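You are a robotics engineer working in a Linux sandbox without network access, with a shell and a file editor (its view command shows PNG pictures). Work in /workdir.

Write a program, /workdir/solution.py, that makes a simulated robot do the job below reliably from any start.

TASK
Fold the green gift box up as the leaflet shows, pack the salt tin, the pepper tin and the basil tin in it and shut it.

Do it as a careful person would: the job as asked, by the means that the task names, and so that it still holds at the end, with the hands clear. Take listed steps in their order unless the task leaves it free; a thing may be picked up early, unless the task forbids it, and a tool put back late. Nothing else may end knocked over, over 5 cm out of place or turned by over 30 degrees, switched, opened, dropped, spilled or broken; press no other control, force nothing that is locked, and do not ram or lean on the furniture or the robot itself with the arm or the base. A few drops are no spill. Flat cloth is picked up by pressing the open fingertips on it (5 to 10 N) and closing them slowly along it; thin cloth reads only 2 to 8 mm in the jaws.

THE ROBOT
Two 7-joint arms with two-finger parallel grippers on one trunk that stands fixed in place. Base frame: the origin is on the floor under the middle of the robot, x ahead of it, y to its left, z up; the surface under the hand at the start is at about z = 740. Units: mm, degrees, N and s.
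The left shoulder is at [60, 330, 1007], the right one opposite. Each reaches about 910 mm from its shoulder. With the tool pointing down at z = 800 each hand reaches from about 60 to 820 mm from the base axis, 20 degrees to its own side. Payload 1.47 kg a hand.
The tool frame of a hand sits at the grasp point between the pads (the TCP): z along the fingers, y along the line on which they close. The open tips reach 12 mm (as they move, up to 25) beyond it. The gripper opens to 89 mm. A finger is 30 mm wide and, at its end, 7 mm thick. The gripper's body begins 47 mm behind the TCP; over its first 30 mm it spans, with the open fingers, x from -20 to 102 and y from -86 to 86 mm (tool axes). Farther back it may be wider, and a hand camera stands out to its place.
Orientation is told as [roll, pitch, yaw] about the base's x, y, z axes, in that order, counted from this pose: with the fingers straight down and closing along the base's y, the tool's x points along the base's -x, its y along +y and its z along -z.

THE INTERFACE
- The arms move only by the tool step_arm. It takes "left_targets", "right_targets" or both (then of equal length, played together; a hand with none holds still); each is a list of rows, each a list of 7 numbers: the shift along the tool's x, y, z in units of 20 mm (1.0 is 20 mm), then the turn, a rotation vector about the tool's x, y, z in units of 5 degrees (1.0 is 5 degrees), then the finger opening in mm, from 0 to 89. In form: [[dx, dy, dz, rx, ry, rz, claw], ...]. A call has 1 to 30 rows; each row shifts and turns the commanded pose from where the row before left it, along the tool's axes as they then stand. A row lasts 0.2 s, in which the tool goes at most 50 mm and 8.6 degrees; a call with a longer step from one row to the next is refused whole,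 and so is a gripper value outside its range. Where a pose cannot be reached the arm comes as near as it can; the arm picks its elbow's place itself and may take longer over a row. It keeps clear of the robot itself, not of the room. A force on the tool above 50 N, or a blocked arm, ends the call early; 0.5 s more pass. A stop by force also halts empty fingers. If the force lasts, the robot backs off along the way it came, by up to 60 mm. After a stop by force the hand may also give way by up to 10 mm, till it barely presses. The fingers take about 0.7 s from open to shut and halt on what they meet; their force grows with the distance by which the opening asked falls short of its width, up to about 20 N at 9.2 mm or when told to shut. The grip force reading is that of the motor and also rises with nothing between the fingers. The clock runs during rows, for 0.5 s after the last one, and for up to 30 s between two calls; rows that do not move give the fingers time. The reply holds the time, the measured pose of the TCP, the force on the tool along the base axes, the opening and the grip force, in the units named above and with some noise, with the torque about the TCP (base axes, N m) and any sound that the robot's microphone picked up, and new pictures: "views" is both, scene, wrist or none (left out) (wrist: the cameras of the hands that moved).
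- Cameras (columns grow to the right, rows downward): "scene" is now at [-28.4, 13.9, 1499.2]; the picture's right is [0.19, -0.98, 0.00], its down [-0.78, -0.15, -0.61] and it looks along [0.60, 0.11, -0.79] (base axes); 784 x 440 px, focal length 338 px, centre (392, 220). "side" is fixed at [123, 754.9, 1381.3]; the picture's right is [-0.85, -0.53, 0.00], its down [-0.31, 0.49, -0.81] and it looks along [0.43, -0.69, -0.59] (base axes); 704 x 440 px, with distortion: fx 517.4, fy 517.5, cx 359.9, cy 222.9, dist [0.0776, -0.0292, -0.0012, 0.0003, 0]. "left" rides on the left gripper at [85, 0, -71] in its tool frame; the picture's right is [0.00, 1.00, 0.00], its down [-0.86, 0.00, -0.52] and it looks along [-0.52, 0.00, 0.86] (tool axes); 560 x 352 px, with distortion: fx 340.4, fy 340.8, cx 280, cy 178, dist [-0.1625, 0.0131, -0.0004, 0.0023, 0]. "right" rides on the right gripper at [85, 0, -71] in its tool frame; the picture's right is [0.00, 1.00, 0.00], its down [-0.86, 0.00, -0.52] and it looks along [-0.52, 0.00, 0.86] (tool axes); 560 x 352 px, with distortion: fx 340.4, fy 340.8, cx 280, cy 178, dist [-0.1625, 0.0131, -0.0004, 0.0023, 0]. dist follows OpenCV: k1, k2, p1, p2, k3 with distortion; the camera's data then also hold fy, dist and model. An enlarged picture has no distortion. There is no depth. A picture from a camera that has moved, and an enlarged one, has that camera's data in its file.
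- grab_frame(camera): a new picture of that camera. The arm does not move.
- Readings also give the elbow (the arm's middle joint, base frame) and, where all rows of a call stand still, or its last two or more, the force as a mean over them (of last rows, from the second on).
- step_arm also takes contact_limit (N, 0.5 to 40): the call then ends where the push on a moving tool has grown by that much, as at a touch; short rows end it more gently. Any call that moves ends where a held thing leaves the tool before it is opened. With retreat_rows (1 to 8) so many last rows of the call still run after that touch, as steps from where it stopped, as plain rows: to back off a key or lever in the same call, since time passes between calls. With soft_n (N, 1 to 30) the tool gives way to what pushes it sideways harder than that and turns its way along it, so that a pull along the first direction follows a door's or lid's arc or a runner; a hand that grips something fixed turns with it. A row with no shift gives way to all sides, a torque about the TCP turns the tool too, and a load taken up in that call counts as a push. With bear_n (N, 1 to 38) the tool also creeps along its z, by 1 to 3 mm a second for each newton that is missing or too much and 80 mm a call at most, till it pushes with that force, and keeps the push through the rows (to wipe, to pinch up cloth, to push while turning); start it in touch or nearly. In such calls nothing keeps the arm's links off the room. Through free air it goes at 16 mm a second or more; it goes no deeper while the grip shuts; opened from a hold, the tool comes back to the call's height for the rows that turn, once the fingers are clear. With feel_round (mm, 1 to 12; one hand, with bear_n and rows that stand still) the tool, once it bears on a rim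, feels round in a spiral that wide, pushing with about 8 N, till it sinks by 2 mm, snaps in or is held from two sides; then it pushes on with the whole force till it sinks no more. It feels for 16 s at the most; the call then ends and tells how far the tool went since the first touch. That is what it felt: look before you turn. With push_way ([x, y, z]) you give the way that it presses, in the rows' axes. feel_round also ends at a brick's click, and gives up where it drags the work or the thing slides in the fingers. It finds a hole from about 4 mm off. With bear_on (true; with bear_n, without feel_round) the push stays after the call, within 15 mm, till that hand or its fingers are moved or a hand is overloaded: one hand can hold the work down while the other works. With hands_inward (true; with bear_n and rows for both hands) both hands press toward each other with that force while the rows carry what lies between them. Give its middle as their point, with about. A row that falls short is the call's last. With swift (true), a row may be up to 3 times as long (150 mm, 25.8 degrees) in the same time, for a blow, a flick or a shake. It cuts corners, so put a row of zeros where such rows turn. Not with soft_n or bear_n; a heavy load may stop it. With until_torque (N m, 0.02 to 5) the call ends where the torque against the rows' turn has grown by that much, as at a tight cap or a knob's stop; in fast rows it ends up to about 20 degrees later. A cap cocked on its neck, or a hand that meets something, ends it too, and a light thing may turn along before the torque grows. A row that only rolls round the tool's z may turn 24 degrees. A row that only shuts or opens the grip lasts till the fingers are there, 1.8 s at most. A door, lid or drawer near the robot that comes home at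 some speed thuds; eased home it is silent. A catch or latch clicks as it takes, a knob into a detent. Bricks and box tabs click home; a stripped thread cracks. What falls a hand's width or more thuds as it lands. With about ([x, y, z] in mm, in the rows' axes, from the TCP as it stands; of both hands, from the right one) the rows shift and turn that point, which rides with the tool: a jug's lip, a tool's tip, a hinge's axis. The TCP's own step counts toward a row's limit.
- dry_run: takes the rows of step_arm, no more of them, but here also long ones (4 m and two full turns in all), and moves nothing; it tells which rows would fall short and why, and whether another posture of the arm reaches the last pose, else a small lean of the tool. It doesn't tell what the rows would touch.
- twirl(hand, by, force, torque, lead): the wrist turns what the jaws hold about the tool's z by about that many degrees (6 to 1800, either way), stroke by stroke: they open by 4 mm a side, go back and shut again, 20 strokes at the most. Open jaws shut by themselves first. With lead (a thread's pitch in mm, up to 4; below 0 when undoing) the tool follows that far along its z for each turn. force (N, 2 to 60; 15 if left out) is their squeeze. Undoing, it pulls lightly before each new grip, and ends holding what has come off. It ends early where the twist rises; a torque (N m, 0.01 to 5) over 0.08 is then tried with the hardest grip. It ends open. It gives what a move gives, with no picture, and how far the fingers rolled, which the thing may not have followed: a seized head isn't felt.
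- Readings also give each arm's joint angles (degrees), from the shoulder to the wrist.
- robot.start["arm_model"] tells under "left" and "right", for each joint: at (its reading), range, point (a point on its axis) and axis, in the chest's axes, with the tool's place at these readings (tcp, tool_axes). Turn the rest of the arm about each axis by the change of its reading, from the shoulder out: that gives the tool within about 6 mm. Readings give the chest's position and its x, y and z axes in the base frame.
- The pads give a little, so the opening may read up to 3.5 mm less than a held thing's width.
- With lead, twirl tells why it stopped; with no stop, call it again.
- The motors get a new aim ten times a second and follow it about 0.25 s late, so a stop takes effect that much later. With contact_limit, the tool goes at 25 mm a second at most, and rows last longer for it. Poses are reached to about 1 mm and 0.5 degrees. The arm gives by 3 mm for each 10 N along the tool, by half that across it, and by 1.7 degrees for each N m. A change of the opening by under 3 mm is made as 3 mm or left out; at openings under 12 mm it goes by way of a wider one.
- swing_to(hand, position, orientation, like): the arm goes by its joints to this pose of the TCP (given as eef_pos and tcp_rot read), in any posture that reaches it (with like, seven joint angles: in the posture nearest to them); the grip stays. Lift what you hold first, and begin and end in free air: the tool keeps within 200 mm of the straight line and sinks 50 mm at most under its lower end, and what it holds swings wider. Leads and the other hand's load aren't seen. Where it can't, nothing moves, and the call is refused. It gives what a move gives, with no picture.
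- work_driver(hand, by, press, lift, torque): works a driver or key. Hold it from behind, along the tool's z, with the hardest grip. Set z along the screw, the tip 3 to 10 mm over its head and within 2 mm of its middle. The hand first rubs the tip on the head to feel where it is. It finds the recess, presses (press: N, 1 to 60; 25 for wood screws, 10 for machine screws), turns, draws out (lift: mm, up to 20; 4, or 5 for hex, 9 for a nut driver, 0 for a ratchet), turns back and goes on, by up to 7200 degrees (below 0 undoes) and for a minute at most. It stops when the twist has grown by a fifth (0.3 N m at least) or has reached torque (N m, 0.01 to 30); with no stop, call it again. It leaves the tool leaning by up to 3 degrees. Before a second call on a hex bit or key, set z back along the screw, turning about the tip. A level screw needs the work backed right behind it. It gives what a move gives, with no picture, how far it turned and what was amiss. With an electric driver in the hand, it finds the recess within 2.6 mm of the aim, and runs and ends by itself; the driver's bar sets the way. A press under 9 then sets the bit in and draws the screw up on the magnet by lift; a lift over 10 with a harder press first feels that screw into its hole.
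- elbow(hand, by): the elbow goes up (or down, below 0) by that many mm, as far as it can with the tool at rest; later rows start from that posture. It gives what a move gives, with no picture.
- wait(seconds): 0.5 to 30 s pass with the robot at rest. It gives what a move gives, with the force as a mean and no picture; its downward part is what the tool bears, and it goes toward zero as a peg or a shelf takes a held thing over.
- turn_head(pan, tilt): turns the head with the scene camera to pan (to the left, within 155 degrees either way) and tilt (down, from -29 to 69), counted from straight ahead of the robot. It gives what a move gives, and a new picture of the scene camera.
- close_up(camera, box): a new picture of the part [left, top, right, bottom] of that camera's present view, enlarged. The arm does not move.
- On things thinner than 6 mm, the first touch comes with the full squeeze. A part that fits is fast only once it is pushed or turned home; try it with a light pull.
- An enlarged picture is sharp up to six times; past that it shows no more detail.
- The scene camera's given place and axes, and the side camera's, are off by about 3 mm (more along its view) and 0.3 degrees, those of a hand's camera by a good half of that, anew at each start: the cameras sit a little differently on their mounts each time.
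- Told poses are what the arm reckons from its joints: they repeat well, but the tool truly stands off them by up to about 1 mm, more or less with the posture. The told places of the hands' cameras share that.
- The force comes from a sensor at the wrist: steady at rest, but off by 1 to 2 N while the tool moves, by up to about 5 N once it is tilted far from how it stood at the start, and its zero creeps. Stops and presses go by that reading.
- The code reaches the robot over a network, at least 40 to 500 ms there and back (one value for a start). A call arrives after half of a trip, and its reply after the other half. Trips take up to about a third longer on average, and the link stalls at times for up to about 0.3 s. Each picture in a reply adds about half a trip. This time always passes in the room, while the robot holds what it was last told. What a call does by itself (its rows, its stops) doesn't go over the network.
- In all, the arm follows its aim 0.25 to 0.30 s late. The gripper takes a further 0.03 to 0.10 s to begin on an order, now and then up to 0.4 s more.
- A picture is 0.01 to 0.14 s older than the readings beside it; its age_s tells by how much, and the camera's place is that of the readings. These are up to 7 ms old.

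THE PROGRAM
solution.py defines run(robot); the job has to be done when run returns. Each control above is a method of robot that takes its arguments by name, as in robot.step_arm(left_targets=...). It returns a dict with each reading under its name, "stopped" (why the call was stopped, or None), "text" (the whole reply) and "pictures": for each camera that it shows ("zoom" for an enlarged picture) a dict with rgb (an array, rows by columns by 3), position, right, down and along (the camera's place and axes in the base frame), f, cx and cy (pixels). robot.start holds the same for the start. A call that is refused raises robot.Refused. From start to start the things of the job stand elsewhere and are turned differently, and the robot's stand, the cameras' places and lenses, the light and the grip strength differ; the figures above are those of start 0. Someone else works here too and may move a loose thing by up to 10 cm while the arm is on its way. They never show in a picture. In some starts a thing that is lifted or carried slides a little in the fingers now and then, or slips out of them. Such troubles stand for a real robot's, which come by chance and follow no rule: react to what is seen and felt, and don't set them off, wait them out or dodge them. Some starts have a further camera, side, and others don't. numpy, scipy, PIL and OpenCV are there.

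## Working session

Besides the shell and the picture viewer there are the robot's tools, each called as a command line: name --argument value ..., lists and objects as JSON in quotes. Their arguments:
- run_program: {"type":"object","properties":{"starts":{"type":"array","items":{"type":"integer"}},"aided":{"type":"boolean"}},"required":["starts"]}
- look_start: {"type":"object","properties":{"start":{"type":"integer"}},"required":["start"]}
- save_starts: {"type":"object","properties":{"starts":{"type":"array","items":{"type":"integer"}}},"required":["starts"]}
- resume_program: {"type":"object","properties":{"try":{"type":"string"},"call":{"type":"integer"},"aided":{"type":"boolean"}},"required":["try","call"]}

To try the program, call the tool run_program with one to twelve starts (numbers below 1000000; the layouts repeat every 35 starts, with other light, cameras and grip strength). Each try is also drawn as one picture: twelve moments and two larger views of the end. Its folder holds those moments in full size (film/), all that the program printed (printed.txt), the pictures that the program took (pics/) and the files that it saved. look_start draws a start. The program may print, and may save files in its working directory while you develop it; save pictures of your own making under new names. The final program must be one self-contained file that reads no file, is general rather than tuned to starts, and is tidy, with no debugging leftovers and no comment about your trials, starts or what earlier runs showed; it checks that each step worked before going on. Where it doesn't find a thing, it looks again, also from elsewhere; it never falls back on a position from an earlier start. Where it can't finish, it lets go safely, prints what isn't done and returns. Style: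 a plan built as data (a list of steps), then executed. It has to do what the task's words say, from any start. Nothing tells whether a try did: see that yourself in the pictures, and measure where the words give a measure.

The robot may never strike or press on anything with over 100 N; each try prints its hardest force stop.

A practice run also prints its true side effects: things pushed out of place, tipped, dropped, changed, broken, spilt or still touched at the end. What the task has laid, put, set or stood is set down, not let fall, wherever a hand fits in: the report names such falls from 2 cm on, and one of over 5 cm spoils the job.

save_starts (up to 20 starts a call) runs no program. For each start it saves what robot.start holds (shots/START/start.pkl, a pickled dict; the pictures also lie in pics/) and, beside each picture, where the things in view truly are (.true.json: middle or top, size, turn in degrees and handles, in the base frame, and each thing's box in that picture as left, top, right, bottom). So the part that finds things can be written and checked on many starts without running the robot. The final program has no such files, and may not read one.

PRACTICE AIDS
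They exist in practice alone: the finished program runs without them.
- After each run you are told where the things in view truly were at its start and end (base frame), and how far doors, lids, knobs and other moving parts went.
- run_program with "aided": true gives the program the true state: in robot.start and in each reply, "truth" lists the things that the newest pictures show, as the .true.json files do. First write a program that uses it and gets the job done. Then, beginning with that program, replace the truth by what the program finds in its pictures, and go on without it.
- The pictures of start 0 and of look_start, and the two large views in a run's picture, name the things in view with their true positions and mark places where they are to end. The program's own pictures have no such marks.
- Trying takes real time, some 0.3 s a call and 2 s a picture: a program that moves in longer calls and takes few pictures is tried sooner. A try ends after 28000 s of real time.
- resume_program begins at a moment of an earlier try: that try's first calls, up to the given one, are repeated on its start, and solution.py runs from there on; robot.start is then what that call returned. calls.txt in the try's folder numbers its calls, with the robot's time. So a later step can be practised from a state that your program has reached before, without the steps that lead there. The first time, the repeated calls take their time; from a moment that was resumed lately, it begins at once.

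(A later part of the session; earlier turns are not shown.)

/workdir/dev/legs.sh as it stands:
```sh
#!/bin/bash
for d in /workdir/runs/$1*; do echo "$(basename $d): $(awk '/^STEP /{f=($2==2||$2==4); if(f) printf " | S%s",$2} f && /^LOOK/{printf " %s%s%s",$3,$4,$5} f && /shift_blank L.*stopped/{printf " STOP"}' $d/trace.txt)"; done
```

run_program --starts '[87,157,123,74,105,115,110,143,152]' --aided true

```text
start 87: the program ran to its end; ended at 155 s after 84 calls; force stops 0; side effects: none; picture: runs/099_start87/film.png
truly, at the start (base frame, mm): green gift box middle [495.0, 134.0, 741.0], turned -106.0 degrees; salt tin middle [329.0, 372.0, 749.0], turned -136.0 degrees; green gift box inside top [499.0, 133.0, 743.0], turned -106.0 degrees; pepper tin middle [633.0, -155.0, 749.0], turned -141.0 degrees; basil tin middle [359.0, -103.0, 749.0], turned 96.0 degrees; green gift box right inner wall middle [443.0, -48.0, 741.0], turned to 0.0 degrees (shut 90.0, open 0.0); green gift box right wall top middle [452.0, -15.0, 741.0], turned to 0.0 degrees (shut 90.0, open 0.0); green gift box left front ear middle [445.0, 262.0, 741.0], turned to -0.0 degrees (shut 90.0, open 0.0); green gift box right outer wall middle [462.0, 19.0, 741.0], turned to -0.0 degrees (shut 90.0, open 0.0); green gift box front wall middle [413.0, 158.0, 741.0], turned to 0.0 degrees (shut 90.0, open 0.0); green gift box right back ear middle [546.0, 6.0, 741.0], turned to 0.0 degrees (shut 90.0, open 0.0); green gift box right front ear middle [384.0, 53.0, 741.0], turned to -0.0 degrees (shut 90.0, open 0.0); green gift box left outer wall middle [529.0, 249.0, 741.0], turned to -0.0 degrees (shut 90.0, open 0.0); green gift box left wall top middle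 [538.0, 283.0, 741.0], turned to 0.0 degrees (shut 90.0, open 0.0); green gift box left inner wall middle [548.0, 316.0, 741.0], turned to 0.0 degrees (shut 90.0, open 0.0); green gift box right lid wing middle [630.0, -9.0, 741.0], turned to 0.0 degrees (shut 90.0, open 0.0)
truly, at the end (base frame, mm): green gift box middle [374.0, 48.0, 742.0], turned -92.0 degrees; salt tin middle [329.0, 372.0, 749.0], turned -136.0 degrees; green gift box inside top [378.0, 48.0, 743.0], turned -92.0 degrees; pepper tin middle [633.0, -155.0, 749.0], turned -141.0 degrees; basil tin middle [360.0, -236.0, 749.0], turned -180.0 degrees; green gift box left inner wall middle [381.0, 237.0, 742.0], turned to -0.0 degrees (shut 90.0, open 0.0); green gift box left wall top middle [380.0, 203.0, 742.0], turned to -0.0 degrees (shut 90.0, open 0.0); green gift box left outer wall middle [379.0, 168.0, 742.0], turned to 0.0 degrees (shut 90.0, open 0.0); green gift box left back ear middle [462.0, 154.0, 742.0], turned to 0.0 degrees (shut 90.0, open 0.0); green gift box right inner wall middle [367.0, -141.0, 742.0], turned to -0.0 degrees (shut 90.0, open 0.0); green gift box left lid wing middle [547.0, 142.0, 742.0], turned to 0.0 degrees (shut 90.0, open 0.0); green gift box left front ear middle [294.0, 160.0, 742.0], turned to 0.2 degrees (shut 90.0, open 0.0); green gift box right wall top middle [368.0, -106.0, 742.0], turned to 0.0 degrees (shut 90.0, open 0.0); green gift box right back ear middle [454.0, -64.0, 742.0], turned to 0.0 degrees (shut 90.0, open 0.0); green gift box right outer wall middle [369.0, -72.0, 742.0], turned to -0.0 degrees (shut 90.0, open 0.0); lunch box lid middle [547.0, -630.0, 759.0], turned -90.0 degrees
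truly, parts that move: green gift box right inner wall turns from 90 (shut) to 0 (open) degrees: 0 at the start, 0 to 0 on the way, -0 at the end; green gift box right wall top turns from 90 (shut) to 0 (open) degrees: 0 at the start, 0 to 0 on the way, 0 at the end; green gift box left front ear turns from 90 (shut) to 0 (open) degrees: -0 at the start, -0 to 0.2 on the way, 0.2 at the end; green gift box right outer wall turns from 90 (shut) to 0 (open) degrees: -0 at the start, -0 to -0 on the way, -0 at the end; green gift box front wall turns from 90 (shut) to 0 (open) degrees: 0 at the start, 0 to 0 on the way, -0 at the end; green gift box right back ear turns from 90 (shut) to 0 (open) degrees: 0 at the start, 0 to 0 on the way, 0 at the end; green gift box right front ear turns from 90 (shut) to 0 (open) degrees: -0 at the start, -0 to -0 on the way, 0 at the end; green gift box left outer wall turns from 90 (shut) to 0 (open) degrees: -0 at the start, -0 to -0 on the way, 0 at the end
ok 84

start 157: the program ran to its end; ended at 148 s after 85 calls; force stops 0; side effects: none; picture: runs/099_start157/film.png
truly, at the start (base frame, mm): green gift box middle [495.0, 134.0, 741.0], turned -106.0 degrees; salt tin middle [329.0, 372.0, 749.0], turned -136.0 degrees; green gift box inside top [499.0, 133.0, 743.0], turned -106.0 degrees; pepper tin middle [633.0, -155.0, 749.0], turned -141.0 degrees; basil tin middle [359.0, -103.0, 749.0], turned 96.0 degrees; green gift box right inner wall middle [443.0, -48.0, 741.0], turned to 0.0 degrees (shut 90.0, open 0.0); green gift box right wall top middle [452.0, -15.0, 741.0], turned to 0.0 degrees (shut 90.0, open 0.0); green gift box left front ear middle [445.0, 262.0, 741.0], turned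 to -0.0 degrees (shut 90.0, open 0.0); green gift box right outer wall middle [462.0, 19.0, 741.0], turned to -0.0 degrees (shut 90.0, open 0.0); green gift box right front ear middle [384.0, 53.0, 741.0], turned to -0.0 degrees (shut 90.0, open 0.0); green gift box front wall middle [413.0, 158.0, 741.0], turned to 0.0 degrees (shut 90.0, open 0.0); green gift box left outer wall middle [529.0, 249.0, 741.0], turned to -0.0 degrees (shut 90.0, open 0.0); green gift box left wall top middle [538.0, 283.0, 741.0], turned to 0.0 degrees (shut 90.0, open 0.0); green gift box right back ear middle [546.0, 6.0, 741.0], turned to 0.0 degrees (shut 90.0, open 0.0); green gift box left inner wall middle [548.0, 316.0, 741.0], turned to 0.0 degrees (shut 90.0, open 0.0); green gift box left back ear middle [606.0, 215.0, 741.0], turned to 0.0 degrees (shut 90.0, open 0.0)
truly, at the end (base frame, mm): green gift box middle [372.0, 48.0, 742.0], turned -92.0 degrees; salt tin middle [329.0, 372.0, 749.0], turned -136.0 degrees; green gift box inside top [376.0, 48.0, 743.0], turned -92.0 degrees; pepper tin middle [633.0, -155.0, 749.0], turned -141.0 degrees; basil tin middle [359.0, -239.0, 749.0], turned 180.0 degrees; green gift box left inner wall middle [380.0, 237.0, 742.0], turned to -0.0 degrees (shut 90.0, open 0.0); green gift box left wall top middle [379.0, 203.0, 742.0], turned to -0.0 degrees (shut 90.0, open 0.0); green gift box left outer wall middle [377.0, 168.0, 742.0], turned to 0.0 degrees (shut 90.0, open 0.0); green gift box left back ear middle [461.0, 153.0, 742.0], turned to 0.0 degrees (shut 90.0, open 0.0); green gift box right inner wall middle [365.0, -141.0, 742.0], turned to 0.0 degrees (shut 90.0, open 0.0); green gift box left lid wing middle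 [546.0, 141.0, 742.0], turned to 0.0 degrees (shut 90.0, open 0.0); green gift box left front ear middle [293.0, 160.0, 742.0], turned to 0.1 degrees (shut 90.0, open 0.0); green gift box right wall top middle [366.0, -107.0, 742.0], turned to 0.0 degrees (shut 90.0, open 0.0); green gift box right back ear middle [452.0, -64.0, 742.0], turned to 0.0 degrees (shut 90.0, open 0.0); green gift box right outer wall middle [367.0, -72.0, 742.0], turned to -0.0 degrees (shut 90.0, open 0.0); lunch box lid middle [547.0, -630.0, 759.0], turned -90.0 degrees
truly, parts that move: green gift box right inner wall turns from 90 (shut) to 0 (open) degrees: 0 at the start, 0 to 0 on the way, 0 at the end; green gift box right wall top turns from 90 (shut) to 0 (open) degrees: 0 at the start, 0 to 0 on the way, 0 at the end; green gift box left front ear turns from 90 (shut) to 0 (open) degrees: -0 at the start, -0 to 0.1 on the way, 0.1 at the end; green gift box right outer wall turns from 90 (shut) to 0 (open) degrees: -0 at the start, -0 to -0 on the way, -0 at the end; green gift box right front ear turns from 90 (shut) to 0 (open) degrees: -0 at the start, -0 to -0 on the way, 0 at the end; green gift box front wall turns from 90 (shut) to 0 (open) degrees: 0 at the start, 0 to 0 on the way, -0 at the end; green gift box left outer wall turns from 90 (shut) to 0 (open) degrees: -0 at the start, -0 to -0 on the way, 0 at the end; green gift box left wall top turns from 90 (shut) to 0 (open) degrees: 0 at the start, 0 to 0 on the way, -0 at the end
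ok 85

start 123: the program ran to its end; ended at 126 s after 67 calls; force stops 0; side effects: none; picture: runs/099_start123/film.png
truly, at the start (base frame, mm): green gift box middle [473.0, -99.0, 741.0], turned -79.0 degrees; salt tin middle [448.0, 224.0, 749.0], turned 63.0 degrees; green gift box inside top [477.0, -98.0, 743.0], turned -79.0 degrees; pepper tin middle [523.0, -402.0, 749.0], turned -147.0 degrees; basil tin middle [676.0, -296.0, 749.0], turned 156.0 degrees; green gift box left inner wall middle [438.0, 87.0, 741.0], turned to 0.0 degrees (shut 90.0, open 0.0); green gift box left wall top middle [444.0, 53.0, 741.0], turned to 0.0 degrees (shut 90.0, open 0.0); green gift box left outer wall middle [451.0, 19.0, 741.0], turned to -0.0 degrees (shut 90.0, open 0.0); green gift box right inner wall middle [508.0, -285.0, 741.0], turned to 0.0 degrees (shut 90.0, open 0.0); green gift box left back ear middle [536.0, 24.0, 741.0], turned to 0.0 degrees (shut 90.0, open 0.0); green gift box right wall top middle [502.0, -251.0, 741.0], turned to 0.0 degrees (shut 90.0, open 0.0); green gift box left front ear middle [370.0, -8.0, 741.0], turned to -0.0 degrees (shut 90.0, open 0.0); green gift box right front ear middle [410.0, -221.0, 741.0], turned to -0.0 degrees (shut 90.0, open 0.0); green gift box right outer wall middle [495.0, -217.0, 741.0], turned to -0.0 degrees (shut 90.0, open 0.0); green gift box left lid wing middle [621.0, 31.0, 741.0], turned to 0.0 degrees (shut 90.0, open 0.0); green gift box back wall middle [557.0, -83.0, 741.0], turned to -0.0 degrees (shut 90.0, open 0.0)
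truly, at the end (base frame, mm): green gift box middle [423.0, -51.0, 742.0], turned -88.0 degrees; salt tin middle [448.0, 224.0, 749.0], turned 63.0 degrees; green gift box inside top [427.0, -51.0, 743.0], turned -88.0 degrees; pepper tin middle [523.0, -402.0, 749.0], turned -147.0 degrees; basil tin middle [676.0, -296.0, 749.0], turned 156.0 degrees; green gift box right inner wall middle [430.0, -240.0, 742.0], turned to 0.0 degrees (shut 90.0, open 0.0); green gift box right wall top middle [429.0, -206.0, 742.0], turned to 0.0 degrees (shut 90.0, open 0.0); green gift box right outer wall middle [427.0, -171.0, 742.0], turned to -0.0 degrees (shut 90.0, open 0.0); green gift box right back ear middle [511.0, -157.0, 742.0], turned to 0.0 degrees (shut 90.0, open 0.0); green gift box right front ear middle [343.0, -163.0, 742.0], turned to 0.2 degrees (shut 90.0, open 0.0); green gift box left inner wall middle [416.0, 138.0, 742.0], turned to 0.0 degrees (shut 90.0, open 0.0); green gift box left wall top middle [417.0, 104.0, 742.0], turned to 0.0 degrees (shut 90.0, open 0.0); green gift box right lid wing middle [596.0, -145.0, 742.0], turned to 0.0 degrees (shut 90.0, open 0.0); green gift box left outer wall middle [419.0, 69.0, 742.0], turned to -0.0 degrees (shut 90.0, open 0.0); green gift box left back ear middle [503.0, 61.0, 742.0], turned to 0.0 degrees (shut 90.0, open 0.0); green gift box back wall middle [509.0, -48.0, 742.0], turned to -0.0 degrees (shut 90.0, open 0.0)
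truly, parts that move: green gift box left inner wall turns from 90 (shut) to 0 (open) degrees: 0 at the start, 0 to 0 on the way, 0 at the end; green gift box left wall top turns from 90 (shut) to 0 (open) degrees: 0 at the start, 0 to 0 on the way, 0 at the end; green gift box left outer wall turns from 90 (shut) to 0 (open) degrees: -0 at the start, -0 to -0 on the way, -0 at the end; green gift box right inner wall turns from 90 (shut) to 0 (open) degrees: 0 at the start, 0 to 0 on the way, 0 at the end; green gift box left back ear turns from 90 (shut) to 0 (open) degrees: 0 at the start, 0 to 0 on the way, 0 at the end; green gift box right wall top turns from 90 (shut) to 0 (open) degrees: 0 at the start, 0 to 0 on the way, 0 at the end; green gift box left front ear turns from 90 (shut) to 0 (open) degrees: -0 at the start, -0 to -0 on the way, 0 at the end; green gift box right front ear turns from 90 (shut) to 0 (open) degrees: -0 at the start, -0 to 0.2 on the way, 0.2 at the end
ok 67

start 74: the program ran to its end; ended at 225 s after 119 calls; force stops 0; side effects: none; picture: runs/099_start74/film.png
truly, at the start (base frame, mm): green gift box middle [516.0, 43.0, 741.0], turned -33.0 degrees; salt tin middle [458.0, 357.0, 749.0], turned 99.0 degrees; green gift box inside top [518.0, 46.0, 743.0], turned -33.0 degrees; pepper tin middle [570.0, -216.0, 749.0], turned 127.0 degrees; basil tin middle [444.0, -220.0, 749.0], turned -122.0 degrees; green gift box left back ear middle [471.0, 173.0, 741.0], turned to 0.0 degrees (shut 90.0, open 0.0); green gift box left wall top middle [386.0, 128.0, 741.0], turned to -0.0 degrees (shut 90.0, open 0.0); green gift box left outer wall middle [415.0, 109.0, 741.0], turned to -0.0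 degrees (shut 90.0, open 0.0); green gift box left inner wall middle [357.0, 146.0, 741.0], turned to 0.0 degrees (shut 90.0, open 0.0); green gift box left lid wing middle [525.0, 240.0, 741.0], turned to 0.0 degrees (shut 90.0, open 0.0); green gift box back wall middle [563.0, 115.0, 741.0], turned to -0.0 degrees (shut 90.0, open 0.0); green gift box left front ear middle [379.0, 32.0, 741.0], turned to -0.0 degrees (shut 90.0, open 0.0); green gift box lid middle [608.0, 185.0, 741.0], turned to -0.0 degrees (shut 90.0, open 0.0); green gift box front wall middle [469.0, -28.0, 741.0], turned to 0.0 degrees (shut 90.0, open 0.0); green gift box right front ear middle [561.0, -87.0, 741.0], turned to -0.0 degrees (shut 90.0, open 0.0); green gift box tuck flap middle [652.0, 252.0, 741.0], turned to -0.0 degrees (shut 90.0, open 0.0)
truly, at the end (base frame, mm): green gift box middle [424.0, 48.0, 742.0], turned -88.0 degrees; salt tin middle [458.0, 357.0, 749.0], turned 99.0 degrees; green gift box inside top [428.0, 48.0, 743.0], turned -88.0 degrees; pepper tin middle [576.0, -246.0, 749.0], turned -180.0 degrees; basil tin middle [458.0, -236.0, 749.0], turned 0.0 degrees; green gift box left inner wall middle [416.0, 237.0, 742.0], turned to 0.0 degrees (shut 90.0, open 0.0); green gift box left wall top middle [418.0, 202.0, 742.0], turned to 0.0 degrees (shut 90.0, open 0.0); green gift box left outer wall middle [419.0, 168.0, 742.0], turned to -0.0 degrees (shut 90.0, open 0.0); green gift box left back ear middle [504.0, 160.0, 742.0], turned to 0.4 degrees (shut 90.0, open 0.0); green gift box right inner wall middle [432.0, -141.0, 742.0], turned to 0.0 degrees (shut 90.0, open 0.0); green gift box left front ear middle [336.0, 153.0, 741.0], turned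 to -0.0 degrees (shut 90.0, open 0.0); green gift box right wall top middle [431.0, -107.0, 742.0], turned to 0.0 degrees (shut 90.0, open 0.0); green gift box left lid wing middle [590.0, 155.0, 742.0], turned to 0.0 degrees (shut 90.0, open 0.0); green gift box right outer wall middle [429.0, -72.0, 742.0], turned to 0.0 degrees (shut 90.0, open 0.0); green gift box right front ear middle [345.0, -64.0, 742.0], turned to 1.4 degrees (shut 90.0, open 0.0); green gift box right back ear middle [513.0, -57.0, 742.0], turned to 0.0 degrees (shut 90.0, open 0.0)
truly, parts that move: green gift box left back ear turns from 90 (shut) to 0 (open) degrees: 0 at the start, 0 to 0.4 on the way, 0.4 at the end; green gift box left wall top turns from 90 (shut) to 0 (open) degrees: -0 at the start, -0 to -0 on the way, 0 at the end; green gift box left outer wall turns from 90 (shut) to 0 (open) degrees: -0 at the start, -0 to -0 on the way, -0 at the end; green gift box left inner wall turns from 90 (shut) to 0 (open) degrees: 0 at the start, 0 to 0 on the way, 0 at the end; green gift box left lid wing turns from 90 (shut) to 0 (open) degrees: 0 at the start, 0 to 0 on the way, 0 at the end; green gift box back wall turns from 90 (shut) to 0 (open) degrees: -0 at the start, -0 to -0 on the way, -0 at the end; green gift box left front ear turns from 90 (shut) to 0 (open) degrees: -0 at the start, -0 to -0 on the way, -0 at the end; green gift box lid turns from 90 (shut) to 0 (open) degrees: -0 at the start, -0 to -0 on the way, 0 at the end
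Trouble in 'move tins out of the way': the right hand has no proper hold
ok 119

start 105: the program ran to its end; ended at 233 s after 87 calls; force stops 0; side effects: none; picture: runs/099_start105/film.png
truly, at the start (base frame, mm): green gift box middle [633.0, 2.0, 741.0], turned 40.0 degrees; salt tin middle [478.0, 387.0, 749.0], turned -159.0 degrees; green gift box inside top [631.0, 5.0, 743.0], turned 40.0 degrees; pepper tin middle [525.0, -264.0, 749.0], turned 123.0 degrees; basil tin middle [675.0, -268.0, 749.0], turned -125.0 degrees; green gift box tuck flap middle [471.0, 192.0, 741.0], turned to -0.0 degrees (shut 90.0, open 0.0); green gift box left lid wing middle [447.0, 66.0, 741.0], turned to 0.0 degrees (shut 90.0, open 0.0); green gift box lid middle [523.0, 131.0, 741.0], turned to -0.0 degrees (shut 90.0, open 0.0); green gift box left back ear middle [496.0, -5.0, 741.0], turned to 0.0 degrees (shut 90.0, open 0.0); green gift box back wall middle [578.0, 67.0, 741.0], turned to -0.0 degrees (shut 90.0, open 0.0); green gift box right lid wing middle [599.0, 196.0, 741.0], turned to 0.0 degrees (shut 90.0, open 0.0); green gift box right back ear middle [661.0, 136.0, 741.0], turned to 0.0 degrees (shut 90.0, open 0.0); green gift box left outer wall middle [542.0, -76.0, 741.0], turned to -0.0 degrees (shut 90.0, open 0.0); green gift box left inner wall middle [489.0, -121.0, 741.0], turned to 0.0 degrees (shut 90.0, open 0.0); green gift box left wall top middle [515.0, -99.0, 741.0], turned to 0.0 degrees (shut 90.0, open 0.0); green gift box right outer wall middle [725.0, 80.0, 741.0], turned to -0.0 degrees (shut 90.0, open 0.0)
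truly, at the end (base frame, mm): green gift box middle [477.0, 25.0, 742.0], turned -88.0 degrees; salt tin middle [478.0, 387.0, 749.0], turned -159.0 degrees; green gift box inside top [481.0, 25.0, 743.0], turned -88.0 degrees; pepper tin middle [525.0, -264.0, 749.0], turned 123.0 degrees; basil tin middle [675.0, -268.0, 749.0], turned -125.0 degrees; green gift box left inner wall middle [472.0, 214.0, 742.0], turned to 0.0 degrees (shut 90.0, open 0.0); green gift box left wall top middle [473.0, 180.0, 742.0], turned to 0.0 degrees (shut 90.0, open 0.0); green gift box right inner wall middle [483.0, -164.0, 742.0], turned to -0.0 degrees (shut 90.0, open 0.0); green gift box left outer wall middle [474.0, 145.0, 742.0], turned to -0.0 degrees (shut 90.0, open 0.0); green gift box right wall top middle [482.0, -130.0, 742.0], turned to 0.0 degrees (shut 90.0, open 0.0); green gift box left front ear middle [390.0, 131.0, 742.0], turned to 0.0 degrees (shut 90.0, open 0.0); green gift box left back ear middle [558.0, 136.0, 742.0], turned to 0.1 degrees (shut 90.0, open 0.0); green gift box right outer wall middle [481.0, -95.0, 742.0], turned to 0.0 degrees (shut 90.0, open 0.0); green gift box right front ear middle [397.0, -86.0, 742.0], turned to 0.2 degrees (shut 90.0, open 0.0); green gift box right back ear middle [565.0, -81.0, 742.0], turned to 0.0 degrees (shut 90.0, open 0.0); green gift box left lid wing middle [644.0, 130.0, 742.0], turned to 0.0 degrees (shut 90.0, open 0.0)
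truly, parts that move: green gift box tuck flap turns from 90 (shut) to 0 (open) degrees: -0 at the start, -0 to -0 on the way, -0 at the end; green gift box left lid wing turns from 90 (shut) to 0 (open) degrees: 0 at the start, 0 to 0 on the way, 0 at the end; green gift box lid turns from 90 (shut) to 0 (open) degrees: -0 at the start, -0 to -0 on the way, 0 at the end; green gift box left back ear turns from 90 (shut) to 0 (open) degrees: 0 at the start, 0 to 0.1 on the way, 0.1 at the end; green gift box back wall turns from 90 (shut) to 0 (open) degrees: -0 at the start, -0 to -0 on the way, -0 at the end; green gift box right lid wing turns from 90 (shut) to 0 (open) degrees: 0 at the start, 0 to 0 on the way, 0 at the end; green gift box right back ear turns from 90 (shut) to 0 (open) degrees: 0 at the start, 0 to 0 on the way, 0 at the end; green gift box left outer wall turns from 90 (shut) to 0 (open) degrees: -0 at the start, -0 to -0 on the way, -0 at the end
ok 87

start 115: the program ran to its end; ended at 234 s after 89 calls; force stops 0; side effects: none; picture: runs/099_start115/film.png
truly, at the start (base frame, mm): green gift box middle [628.0, 2.0, 741.0], turned 54.0 degrees; salt tin middle [501.0, 272.0, 749.0], turned -4.0 degrees; green gift box inside top [625.0, 4.0, 743.0], turned 54.0 degrees; pepper tin middle [535.0, -314.0, 749.0], turned 77.0 degrees; basil tin middle [739.0, -298.0, 749.0], turned 158.0 degrees; green gift box tuck flap middle [427.0, 149.0, 741.0], turned to -0.0 degrees (shut 90.0, open 0.0); green gift box lid middle [491.0, 102.0, 741.0], turned to -0.0 degrees (shut 90.0, open 0.0); green gift box right lid wing middle [551.0, 183.0, 741.0], turned to 0.0 degrees (shut 90.0, open 0.0); green gift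 box left lid wing middle [432.0, 21.0, 741.0], turned to 0.0 degrees (shut 90.0, open 0.0); green gift box back wall middle [559.0, 52.0, 741.0], turned to -0.0 degrees (shut 90.0, open 0.0); green gift box left inner wall middle [516.0, -151.0, 741.0], turned to 0.0 degrees (shut 90.0, open 0.0); green gift box right back ear middle [625.0, 139.0, 741.0], turned to 0.0 degrees (shut 90.0, open 0.0); green gift box left wall top middle [536.0, -123.0, 741.0], turned to 0.0 degrees (shut 90.0, open 0.0); green gift box left back ear middle [496.0, -36.0, 741.0], turned to 0.0 degrees (shut 90.0, open 0.0); green gift box left outer wall middle [557.0, -95.0, 741.0], turned to -0.0 degrees (shut 90.0, open 0.0); green gift box left front ear middle [631.0, -136.0, 741.0], turned to -0.0 degrees (shut 90.0, open 0.0)
truly, at the end (base frame, mm): green gift box middle [476.0, -26.0, 742.0], turned -88.0 degrees; salt tin middle [501.0, 272.0, 749.0], turned -4.0 degrees; green gift box inside top [480.0, -26.0, 743.0], turned -88.0 degrees; pepper tin middle [535.0, -314.0, 749.0], turned 77.0 degrees; basil tin middle [739.0, -298.0, 749.0], turned 158.0 degrees; green gift box right inner wall middle [483.0, -215.0, 742.0], turned to -0.0 degrees (shut 90.0, open 0.0); green gift box right wall top middle [482.0, -181.0, 742.0], turned to 0.0 degrees (shut 90.0, open 0.0); green gift box left inner wall middle [468.0, 163.0, 742.0], turned to 0.0 degrees (shut 90.0, open 0.0); green gift box right outer wall middle [480.0, -146.0, 742.0], turned to 0.0 degrees (shut 90.0, open 0.0); green gift box right front ear middle [396.0, -138.0, 742.0], turned to 0.9 degrees (shut 90.0, open 0.0); green gift box left wall top middle [470.0, 129.0, 742.0], turned to 0.0 degrees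 (shut 90.0, open 0.0); green gift box right back ear middle [564.0, -131.0, 742.0], turned to 0.0 degrees (shut 90.0, open 0.0); green gift box left outer wall middle [471.0, 94.0, 742.0], turned to -0.0 degrees (shut 90.0, open 0.0); green gift box left front ear middle [387.0, 80.0, 742.0], turned to 0.0 degrees (shut 90.0, open 0.0); green gift box left back ear middle [556.0, 86.0, 742.0], turned to 0.6 degrees (shut 90.0, open 0.0); green gift box right lid wing middle [649.0, -119.0, 742.0], turned to 0.0 degrees (shut 90.0, open 0.0)
truly, parts that move: green gift box tuck flap turns from 90 (shut) to 0 (open) degrees: -0 at the start, -0 to -0 on the way, -0 at the end; green gift box lid turns from 90 (shut) to 0 (open) degrees: -0 at the start, -0 to -0 on the way, 0 at the end; green gift box right lid wing turns from 90 (shut) to 0 (open) degrees: 0 at the start, 0 to 0 on the way, 0 at the end; green gift box left lid wing turns from 90 (shut) to 0 (open) degrees: 0 at the start, 0 to 0 on the way, 0 at the end; green gift box back wall turns from 90 (shut) to 0 (open) degrees: -0 at the start, -0 to -0 on the way, -0 at the end; green gift box left inner wall turns from 90 (shut) to 0 (open) degrees: 0 at the start, 0 to 0 on the way, 0 at the end; green gift box right back ear turns from 90 (shut) to 0 (open) degrees: 0 at the start, 0 to 0 on the way, 0 at the end; green gift box left wall top turns from 90 (shut) to 0 (open) degrees: 0 at the start, 0 to 0 on the way, 0 at the end
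ok 89

start 110: the program ran to its end; ended at 165 s after 101 calls; force stops 0; side effects: none; picture: runs/099_start110/film.png
truly, at the start (base frame, mm): green gift box middle [469.0, -56.0, 741.0], turned -101.0 degrees; salt tin middle [376.0, 243.0, 749.0], turned -24.0 degrees; green gift box inside top [472.0, -57.0, 743.0], turned -101.0 degrees; pepper tin middle [341.0, -255.0, 749.0], turned 132.0 degrees; basil tin middle [599.0, -263.0, 749.0], turned 136.0 degrees; green gift box left inner wall middle [503.0, 129.0, 741.0], turned to 0.0 degrees (shut 90.0, open 0.0); green gift box left wall top middle [497.0, 96.0, 741.0], turned to 0.0 degrees (shut 90.0, open 0.0); green gift box left front ear middle [406.0, 66.0, 741.0], turned to -0.0 degrees (shut 90.0, open 0.0); green gift box left outer wall middle [491.0, 62.0, 741.0], turned to -0.0 degrees (shut 90.0, open 0.0); green gift box right inner wall middle [434.0, -242.0, 741.0], turned to 0.0 degrees (shut 90.0, open 0.0); green gift box right wall top middle [440.0, -209.0, 741.0], turned to 0.0 degrees (shut 90.0, open 0.0); green gift box left back ear middle [571.0, 35.0, 741.0], turned to 0.0 degrees (shut 90.0, open 0.0); green gift box right outer wall middle [446.0, -174.0, 741.0], turned to -0.0 degrees (shut 90.0, open 0.0); green gift box front wall middle [385.0, -41.0, 741.0], turned to 0.0 degrees (shut 90.0, open 0.0); green gift box right back ear middle [531.0, -179.0, 741.0], turned to 0.0 degrees (shut 90.0, open 0.0); green gift box right front ear middle [366.0, -148.0, 741.0], turned to -0.0 degrees (shut 90.0, open 0.0)
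truly, at the end (base frame, mm): green gift box middle [373.0, -3.0, 742.0], turned -92.0 degrees; salt tin middle [374.0, 280.0, 749.0], turned 0.0 degrees; green gift box inside top [377.0, -3.0, 743.0], turned -92.0 degrees; pepper tin middle [378.0, -320.0, 749.0], turned 180.0 degrees; basil tin middle [599.0, -263.0, 749.0], turned 136.0 degrees; green gift box right inner wall middle [367.0, -192.0, 742.0], turned to 0.0 degrees (shut 90.0, open 0.0); green gift box left inner wall middle [380.0, 186.0, 742.0], turned to -0.0 degrees (shut 90.0, open 0.0); green gift box right wall top middle [368.0, -158.0, 742.0], turned to 0.0 degrees (shut 90.0, open 0.0); green gift box left wall top middle [379.0, 152.0, 742.0], turned to -0.0 degrees (shut 90.0, open 0.0); green gift box right back ear middle [454.0, -115.0, 742.0], turned to 0.1 degrees (shut 90.0, open 0.0); green gift box right outer wall middle [369.0, -123.0, 742.0], turned to -0.0 degrees (shut 90.0, open 0.0); green gift box left outer wall middle [378.0, 117.0, 742.0], turned to 0.0 degrees (shut 90.0, open 0.0); green gift box left back ear middle [461.0, 103.0, 742.0], turned to 0.0 degrees (shut 90.0, open 0.0); green gift box right lid wing middle [539.0, -109.0, 742.0], turned to 0.0 degrees (shut 90.0, open 0.0); green gift box left lid wing middle [547.0, 91.0, 742.0], turned to 0.0 degrees (shut 90.0, open 0.0); green gift box left front ear middle [293.0, 109.0, 742.0], turned to 0.1 degrees (shut 90.0, open 0.0)
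truly, parts that move: green gift box left inner wall turns from 90 (shut) to 0 (open) degrees: 0 at the start, 0 to 0 on the way, -0 at the end; green gift box left wall top turns from 90 (shut) to 0 (open) degrees: 0 at the start, 0 to 0 on the way, -0 at the end; green gift box left front ear turns from 90 (shut) to 0 (open) degrees: -0 at the start, -0 to 0.9 on the way, 0.1 at the end; green gift box left outer wall turns from 90 (shut) to 0 (open) degrees: -0 at the start, -0 to -0 on the way, 0 at the end; green gift box right inner wall turns from 90 (shut) to 0 (open) degrees: 0 at the start, 0 to 0 on the way, 0 at the end; green gift box right wall top turns from 90 (shut) to 0 (open) degrees: 0 at the start, 0 to 0 on the way, 0 at the end; green gift box left back ear turns from 90 (shut) to 0 (open) degrees: 0 at the start, 0 to 0 on the way, 0 at the end; green gift box right outer wall turns from 90 (shut) to 0 (open) degrees: -0 at the start, -0 to -0 on the way, -0 at the end
ok 101

start 143: the program ran to its end; ended at 186 s after 87 calls; force stops 0; side effects: none; picture: runs/099_start143/film.png
truly, at the start (base frame, mm): green gift box middle [604.0, 56.0, 741.0], turned 167.0 degrees; salt tin middle [568.0, 242.0, 749.0], turned 45.0 degrees; green gift box inside top [603.0, 52.0, 743.0], turned 167.0 degrees; pepper tin middle [529.0, -367.0, 749.0], turned -86.0 degrees; basil tin middle [745.0, -308.0, 749.0], turned 163.0 degrees; green gift box right wall top middle [453.0, 90.0, 741.0], turned to -0.0 degrees (shut 90.0, open 0.0); green gift box right inner wall middle [419.0, 97.0, 741.0], turned to 0.0 degrees (shut 90.0, open 0.0); green gift box right outer wall middle [487.0, 82.0, 741.0], turned to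 -0.0 degrees (shut 90.0, open 0.0); green gift box right front ear middle [516.0, 162.0, 741.0], turned to -0.0 degrees (shut 90.0, open 0.0); green gift box right back ear middle [479.0, -2.0, 741.0], turned to 0.0 degrees (shut 90.0, open 0.0); green gift box front wall middle [623.0, 139.0, 741.0], turned to 0.0 degrees (shut 90.0, open 0.0); green gift box tuck flap middle [548.0, -188.0, 741.0], turned to -0.0 degrees (shut 90.0, open 0.0); green gift box right lid wing middle [469.0, -88.0, 741.0], turned to 0.0 degrees (shut 90.0, open 0.0); green gift box back wall middle [585.0, -28.0, 741.0], turned to -0.0 degrees (shut 90.0, open 0.0); green gift box lid middle [566.0, -110.0, 741.0], turned to -0.0 degrees (shut 90.0, open 0.0); green gift box left front ear middle [728.0, 113.0, 741.0], turned to -0.0 degrees (shut 90.0, open 0.0)
truly, at the end (base frame, mm): green gift box middle [476.0, -27.0, 742.0], turned -93.0 degrees; salt tin middle [561.0, 268.0, 749.0], turned 0.0 degrees; green gift box inside top [480.0, -27.0, 743.0], turned -93.0 degrees; pepper tin middle [529.0, -367.0, 749.0], turned -86.0 degrees; basil tin middle [745.0, -308.0, 749.0], turned 163.0 degrees; green gift box right inner wall middle [466.0, -216.0, 742.0], turned to -0.0 degrees (shut 90.0, open 0.0); green gift box right wall top middle [468.0, -182.0, 742.0], turned to 0.0 degrees (shut 90.0, open 0.0); green gift box left inner wall middle [486.0, 162.0, 742.0], turned to -0.0 degrees (shut 90.0, open 0.0); green gift box right outer wall middle [470.0, -147.0, 742.0], turned to -0.0 degrees (shut 90.0, open 0.0); green gift box right front ear middle [386.0, -131.0, 742.0], turned to 0.0 degrees (shut 90.0, open 0.0); green gift box left wall top middle [484.0, 128.0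, 742.0], turned to 0.0 degrees (shut 90.0, open 0.0); green gift box right back ear middle [554.0, -140.0, 742.0], turned to 0.0 degrees (shut 90.0, open 0.0); green gift box left outer wall middle [482.0, 93.0, 742.0], turned to -0.0 degrees (shut 90.0, open 0.0); green gift box left front ear middle [398.0, 86.0, 742.0], turned to 0.0 degrees (shut 90.0, open 0.0); green gift box right lid wing middle [640.0, -136.0, 742.0], turned to 0.0 degrees (shut 90.0, open 0.0); green gift box left back ear middle [566.0, 77.0, 742.0], turned to 0.0 degrees (shut 90.0, open 0.0)
truly, parts that move: green gift box right wall top turns from 90 (shut) to 0 (open) degrees: -0 at the start, -0 to -0 on the way, 0 at the end; green gift box right inner wall turns from 90 (shut) to 0 (open) degrees: 0 at the start, 0 to 0 on the way, -0 at the end; green gift box right outer wall turns from 90 (shut) to 0 (open) degrees: -0 at the start, -0 to -0 on the way, -0 at the end; green gift box right front ear turns from 90 (shut) to 0 (open) degrees: -0 at the start, -0 to -0 on the way, 0 at the end; green gift box right back ear turns from 90 (shut) to 0 (open) degrees: 0 at the start, 0 to 0.1 on the way, 0 at the end; green gift box front wall turns from 90 (shut) to 0 (open) degrees: 0 at the start, 0 to 0 on the way, -0 at the end; green gift box tuck flap turns from 90 (shut) to 0 (open) degrees: -0 at the start, -0 to -0 on the way, -0 at the end; green gift box right lid wing turns from 90 (shut) to 0 (open) degrees: 0 at the start, 0 to 0 on the way, 0 at the end
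ok 87

start 152: the program ran to its end; ended at 179 s after 87 calls; force stops 0; side effects: none; picture: runs/099_start152/film.png
truly, at the start (base frame, mm): green gift box middle [561.0, 48.0, 741.0], turned -37.0 degrees; salt tin middle [457.0, 231.0, 749.0], turned -25.0 degrees; green gift box inside top [563.0, 52.0, 743.0], turned -37.0 degrees; pepper tin middle [722.0, -286.0, 749.0], turned 45.0 degrees; basil tin middle [455.0, -413.0, 749.0], turned -82.0 degrees; green gift box left wall top middle [437.0, 141.0, 741.0], turned to 0.0 degrees (shut 90.0, open 0.0); green gift box left outer wall middle [465.0, 120.0, 741.0], turned to -0.0 degrees (shut 90.0, open 0.0); green gift box left inner wall middle [409.0, 161.0, 741.0], turned to 0.0 degrees (shut 90.0, open 0.0); green gift box left front ear middle [424.0, 46.0, 741.0], turned to -0.0 degrees (shut 90.0, open 0.0); green gift box left back ear middle [524.0, 181.0, 741.0], turned to 0.0 degrees (shut 90.0, open 0.0); green gift box front wall middle [510.0, -20.0, 741.0], turned to 0.0 degrees (shut 90.0, open 0.0); green gift box back wall middle [612.0, 117.0, 741.0], turned to -0.0 degrees (shut 90.0, open 0.0); green gift box left lid wing middle [582.0, 244.0, 741.0], turned to 0.0 degrees (shut 90.0, open 0.0); green gift box right front ear middle [598.0, -84.0, 741.0], turned to -0.0 degrees (shut 90.0, open 0.0); green gift box lid middle [662.0, 185.0, 741.0], turned to -0.0 degrees (shut 90.0, open 0.0); green gift box right outer wall middle [657.0, -23.0, 741.0], turned to -0.0 degrees (shut 90.0, open 0.0)
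truly, at the end (base frame, mm): green gift box middle [425.0, -27.0, 742.0], turned -88.0 degrees; salt tin middle [462.0, 256.0, 749.0], turned 0.0 degrees; green gift box inside top [429.0, -27.0, 743.0], turned -88.0 degrees; pepper tin middle [722.0, -286.0, 749.0], turned 45.0 degrees; basil tin middle [455.0, -413.0, 749.0], turned -82.0 degrees; green gift box right inner wall middle [432.0, -216.0, 742.0], turned to -0.0 degrees (shut 90.0, open 0.0); green gift box right wall top middle [431.0, -182.0, 742.0], turned to -0.0 degrees (shut 90.0, open 0.0); green gift box left inner wall middle [418.0, 162.0, 742.0], turned to -0.0 degrees (shut 90.0, open 0.0); green gift box right outer wall middle [429.0, -147.0, 742.0], turned to 0.0 degrees (shut 90.0, open 0.0); green gift box left wall top middle [420.0, 128.0, 742.0], turned to 0.0 degrees (shut 90.0, open 0.0); green gift box right back ear middle [513.0, -132.0, 742.0], turned to 0.0 degrees (shut 90.0, open 0.0); green gift box right front ear middle [345.0, -138.0, 742.0], turned to 0.1 degrees (shut 90.0, open 0.0); green gift box left outer wall middle [421.0, 93.0, 742.0], turned to -0.0 degrees (shut 90.0, open 0.0); green gift box left back ear middle [505.0, 85.0, 742.0], turned to 0.1 degrees (shut 90.0, open 0.0); green gift box right lid wing middle [598.0, -121.0, 742.0], turned to 0.0 degrees (shut 90.0, open 0.0); green gift box left front ear middle [337.0, 79.0, 742.0], turned to 0.0 degrees (shut 90.0, open 0.0)
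truly, parts that move: green gift box left wall top turns from 90 (shut) to 0 (open) degrees: 0 at the start, 0 to 0 on the way, 0 at the end; green gift box left outer wall turns from 90 (shut) to 0 (open) degrees: -0 at the start, -0 to -0 on the way, -0 at the end; green gift box left inner wall turns from 90 (shut) to 0 (open) degrees: 0 at the start, 0 to 0 on the way, -0 at the end; green gift box left front ear turns from 90 (shut) to 0 (open) degrees: -0 at the start, -0 to -0 on the way, 0 at the end; green gift box left back ear turns from 90 (shut) to 0 (open) degrees: 0 at the start, 0 to 0.1 on the way, 0.1 at the end; green gift box front wall turns from 90 (shut) to 0 (open) degrees: 0 at the start, 0 to 0 on the way, -0 at the end; green gift box back wall turns from 90 (shut) to 0 (open) degrees: -0 at the start, -0 to -0 on the way, -0 at the end; green gift box left lid wing turns from 90 (shut) to 0 (open) degrees: 0 at the start, 0 to 0 on the way, 0 at the end
ok 87
```

```bash
cd /workdir; dev/legs.sh 099; grep -h "shift_blank L.*stopped" runs/099_*/trace.txt | sed -E 's/ q=\[[^]]*\]//g' | cut -c1-200
```

```text
099_start105:  | S2 [567.5,-33.5,86.2] [493.4,25.8,0.8] | S4 [479.2,25.0,1.9]
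099_start110:  | S2 [450.5,-1.9,-2.3] | S4 [372.7,-4.4,-2.0]
099_start115:  | S2 [573.7,-79.8,86.4] [498.4,-19.6,0.3] | S4 [475.1,-25.2,2.0]
099_start123:  | S2 [479.0,-46.6,0.9] | S4 [421.0,-51.8,2.3]
099_start143:  | S2 [491.5,-28.1,-2.0] | S4 [475.0,-26.1,-3.0]
099_start152:  | S2 [485.4,-29.7,1.6] | S4 [427.4,-27.1,2.1]
099_start157:  | S2 [444.5,51.1,-2.3] | S4 [371.6,48.3,-2.3]
099_start74:  | S2 [503.8,52.2,2.0] | S4 [423.4,49.0,2.0]
099_start87:  | S2 [448.0,52.6,-1.9] | S4 [373.3,48.9,-2.3]
```

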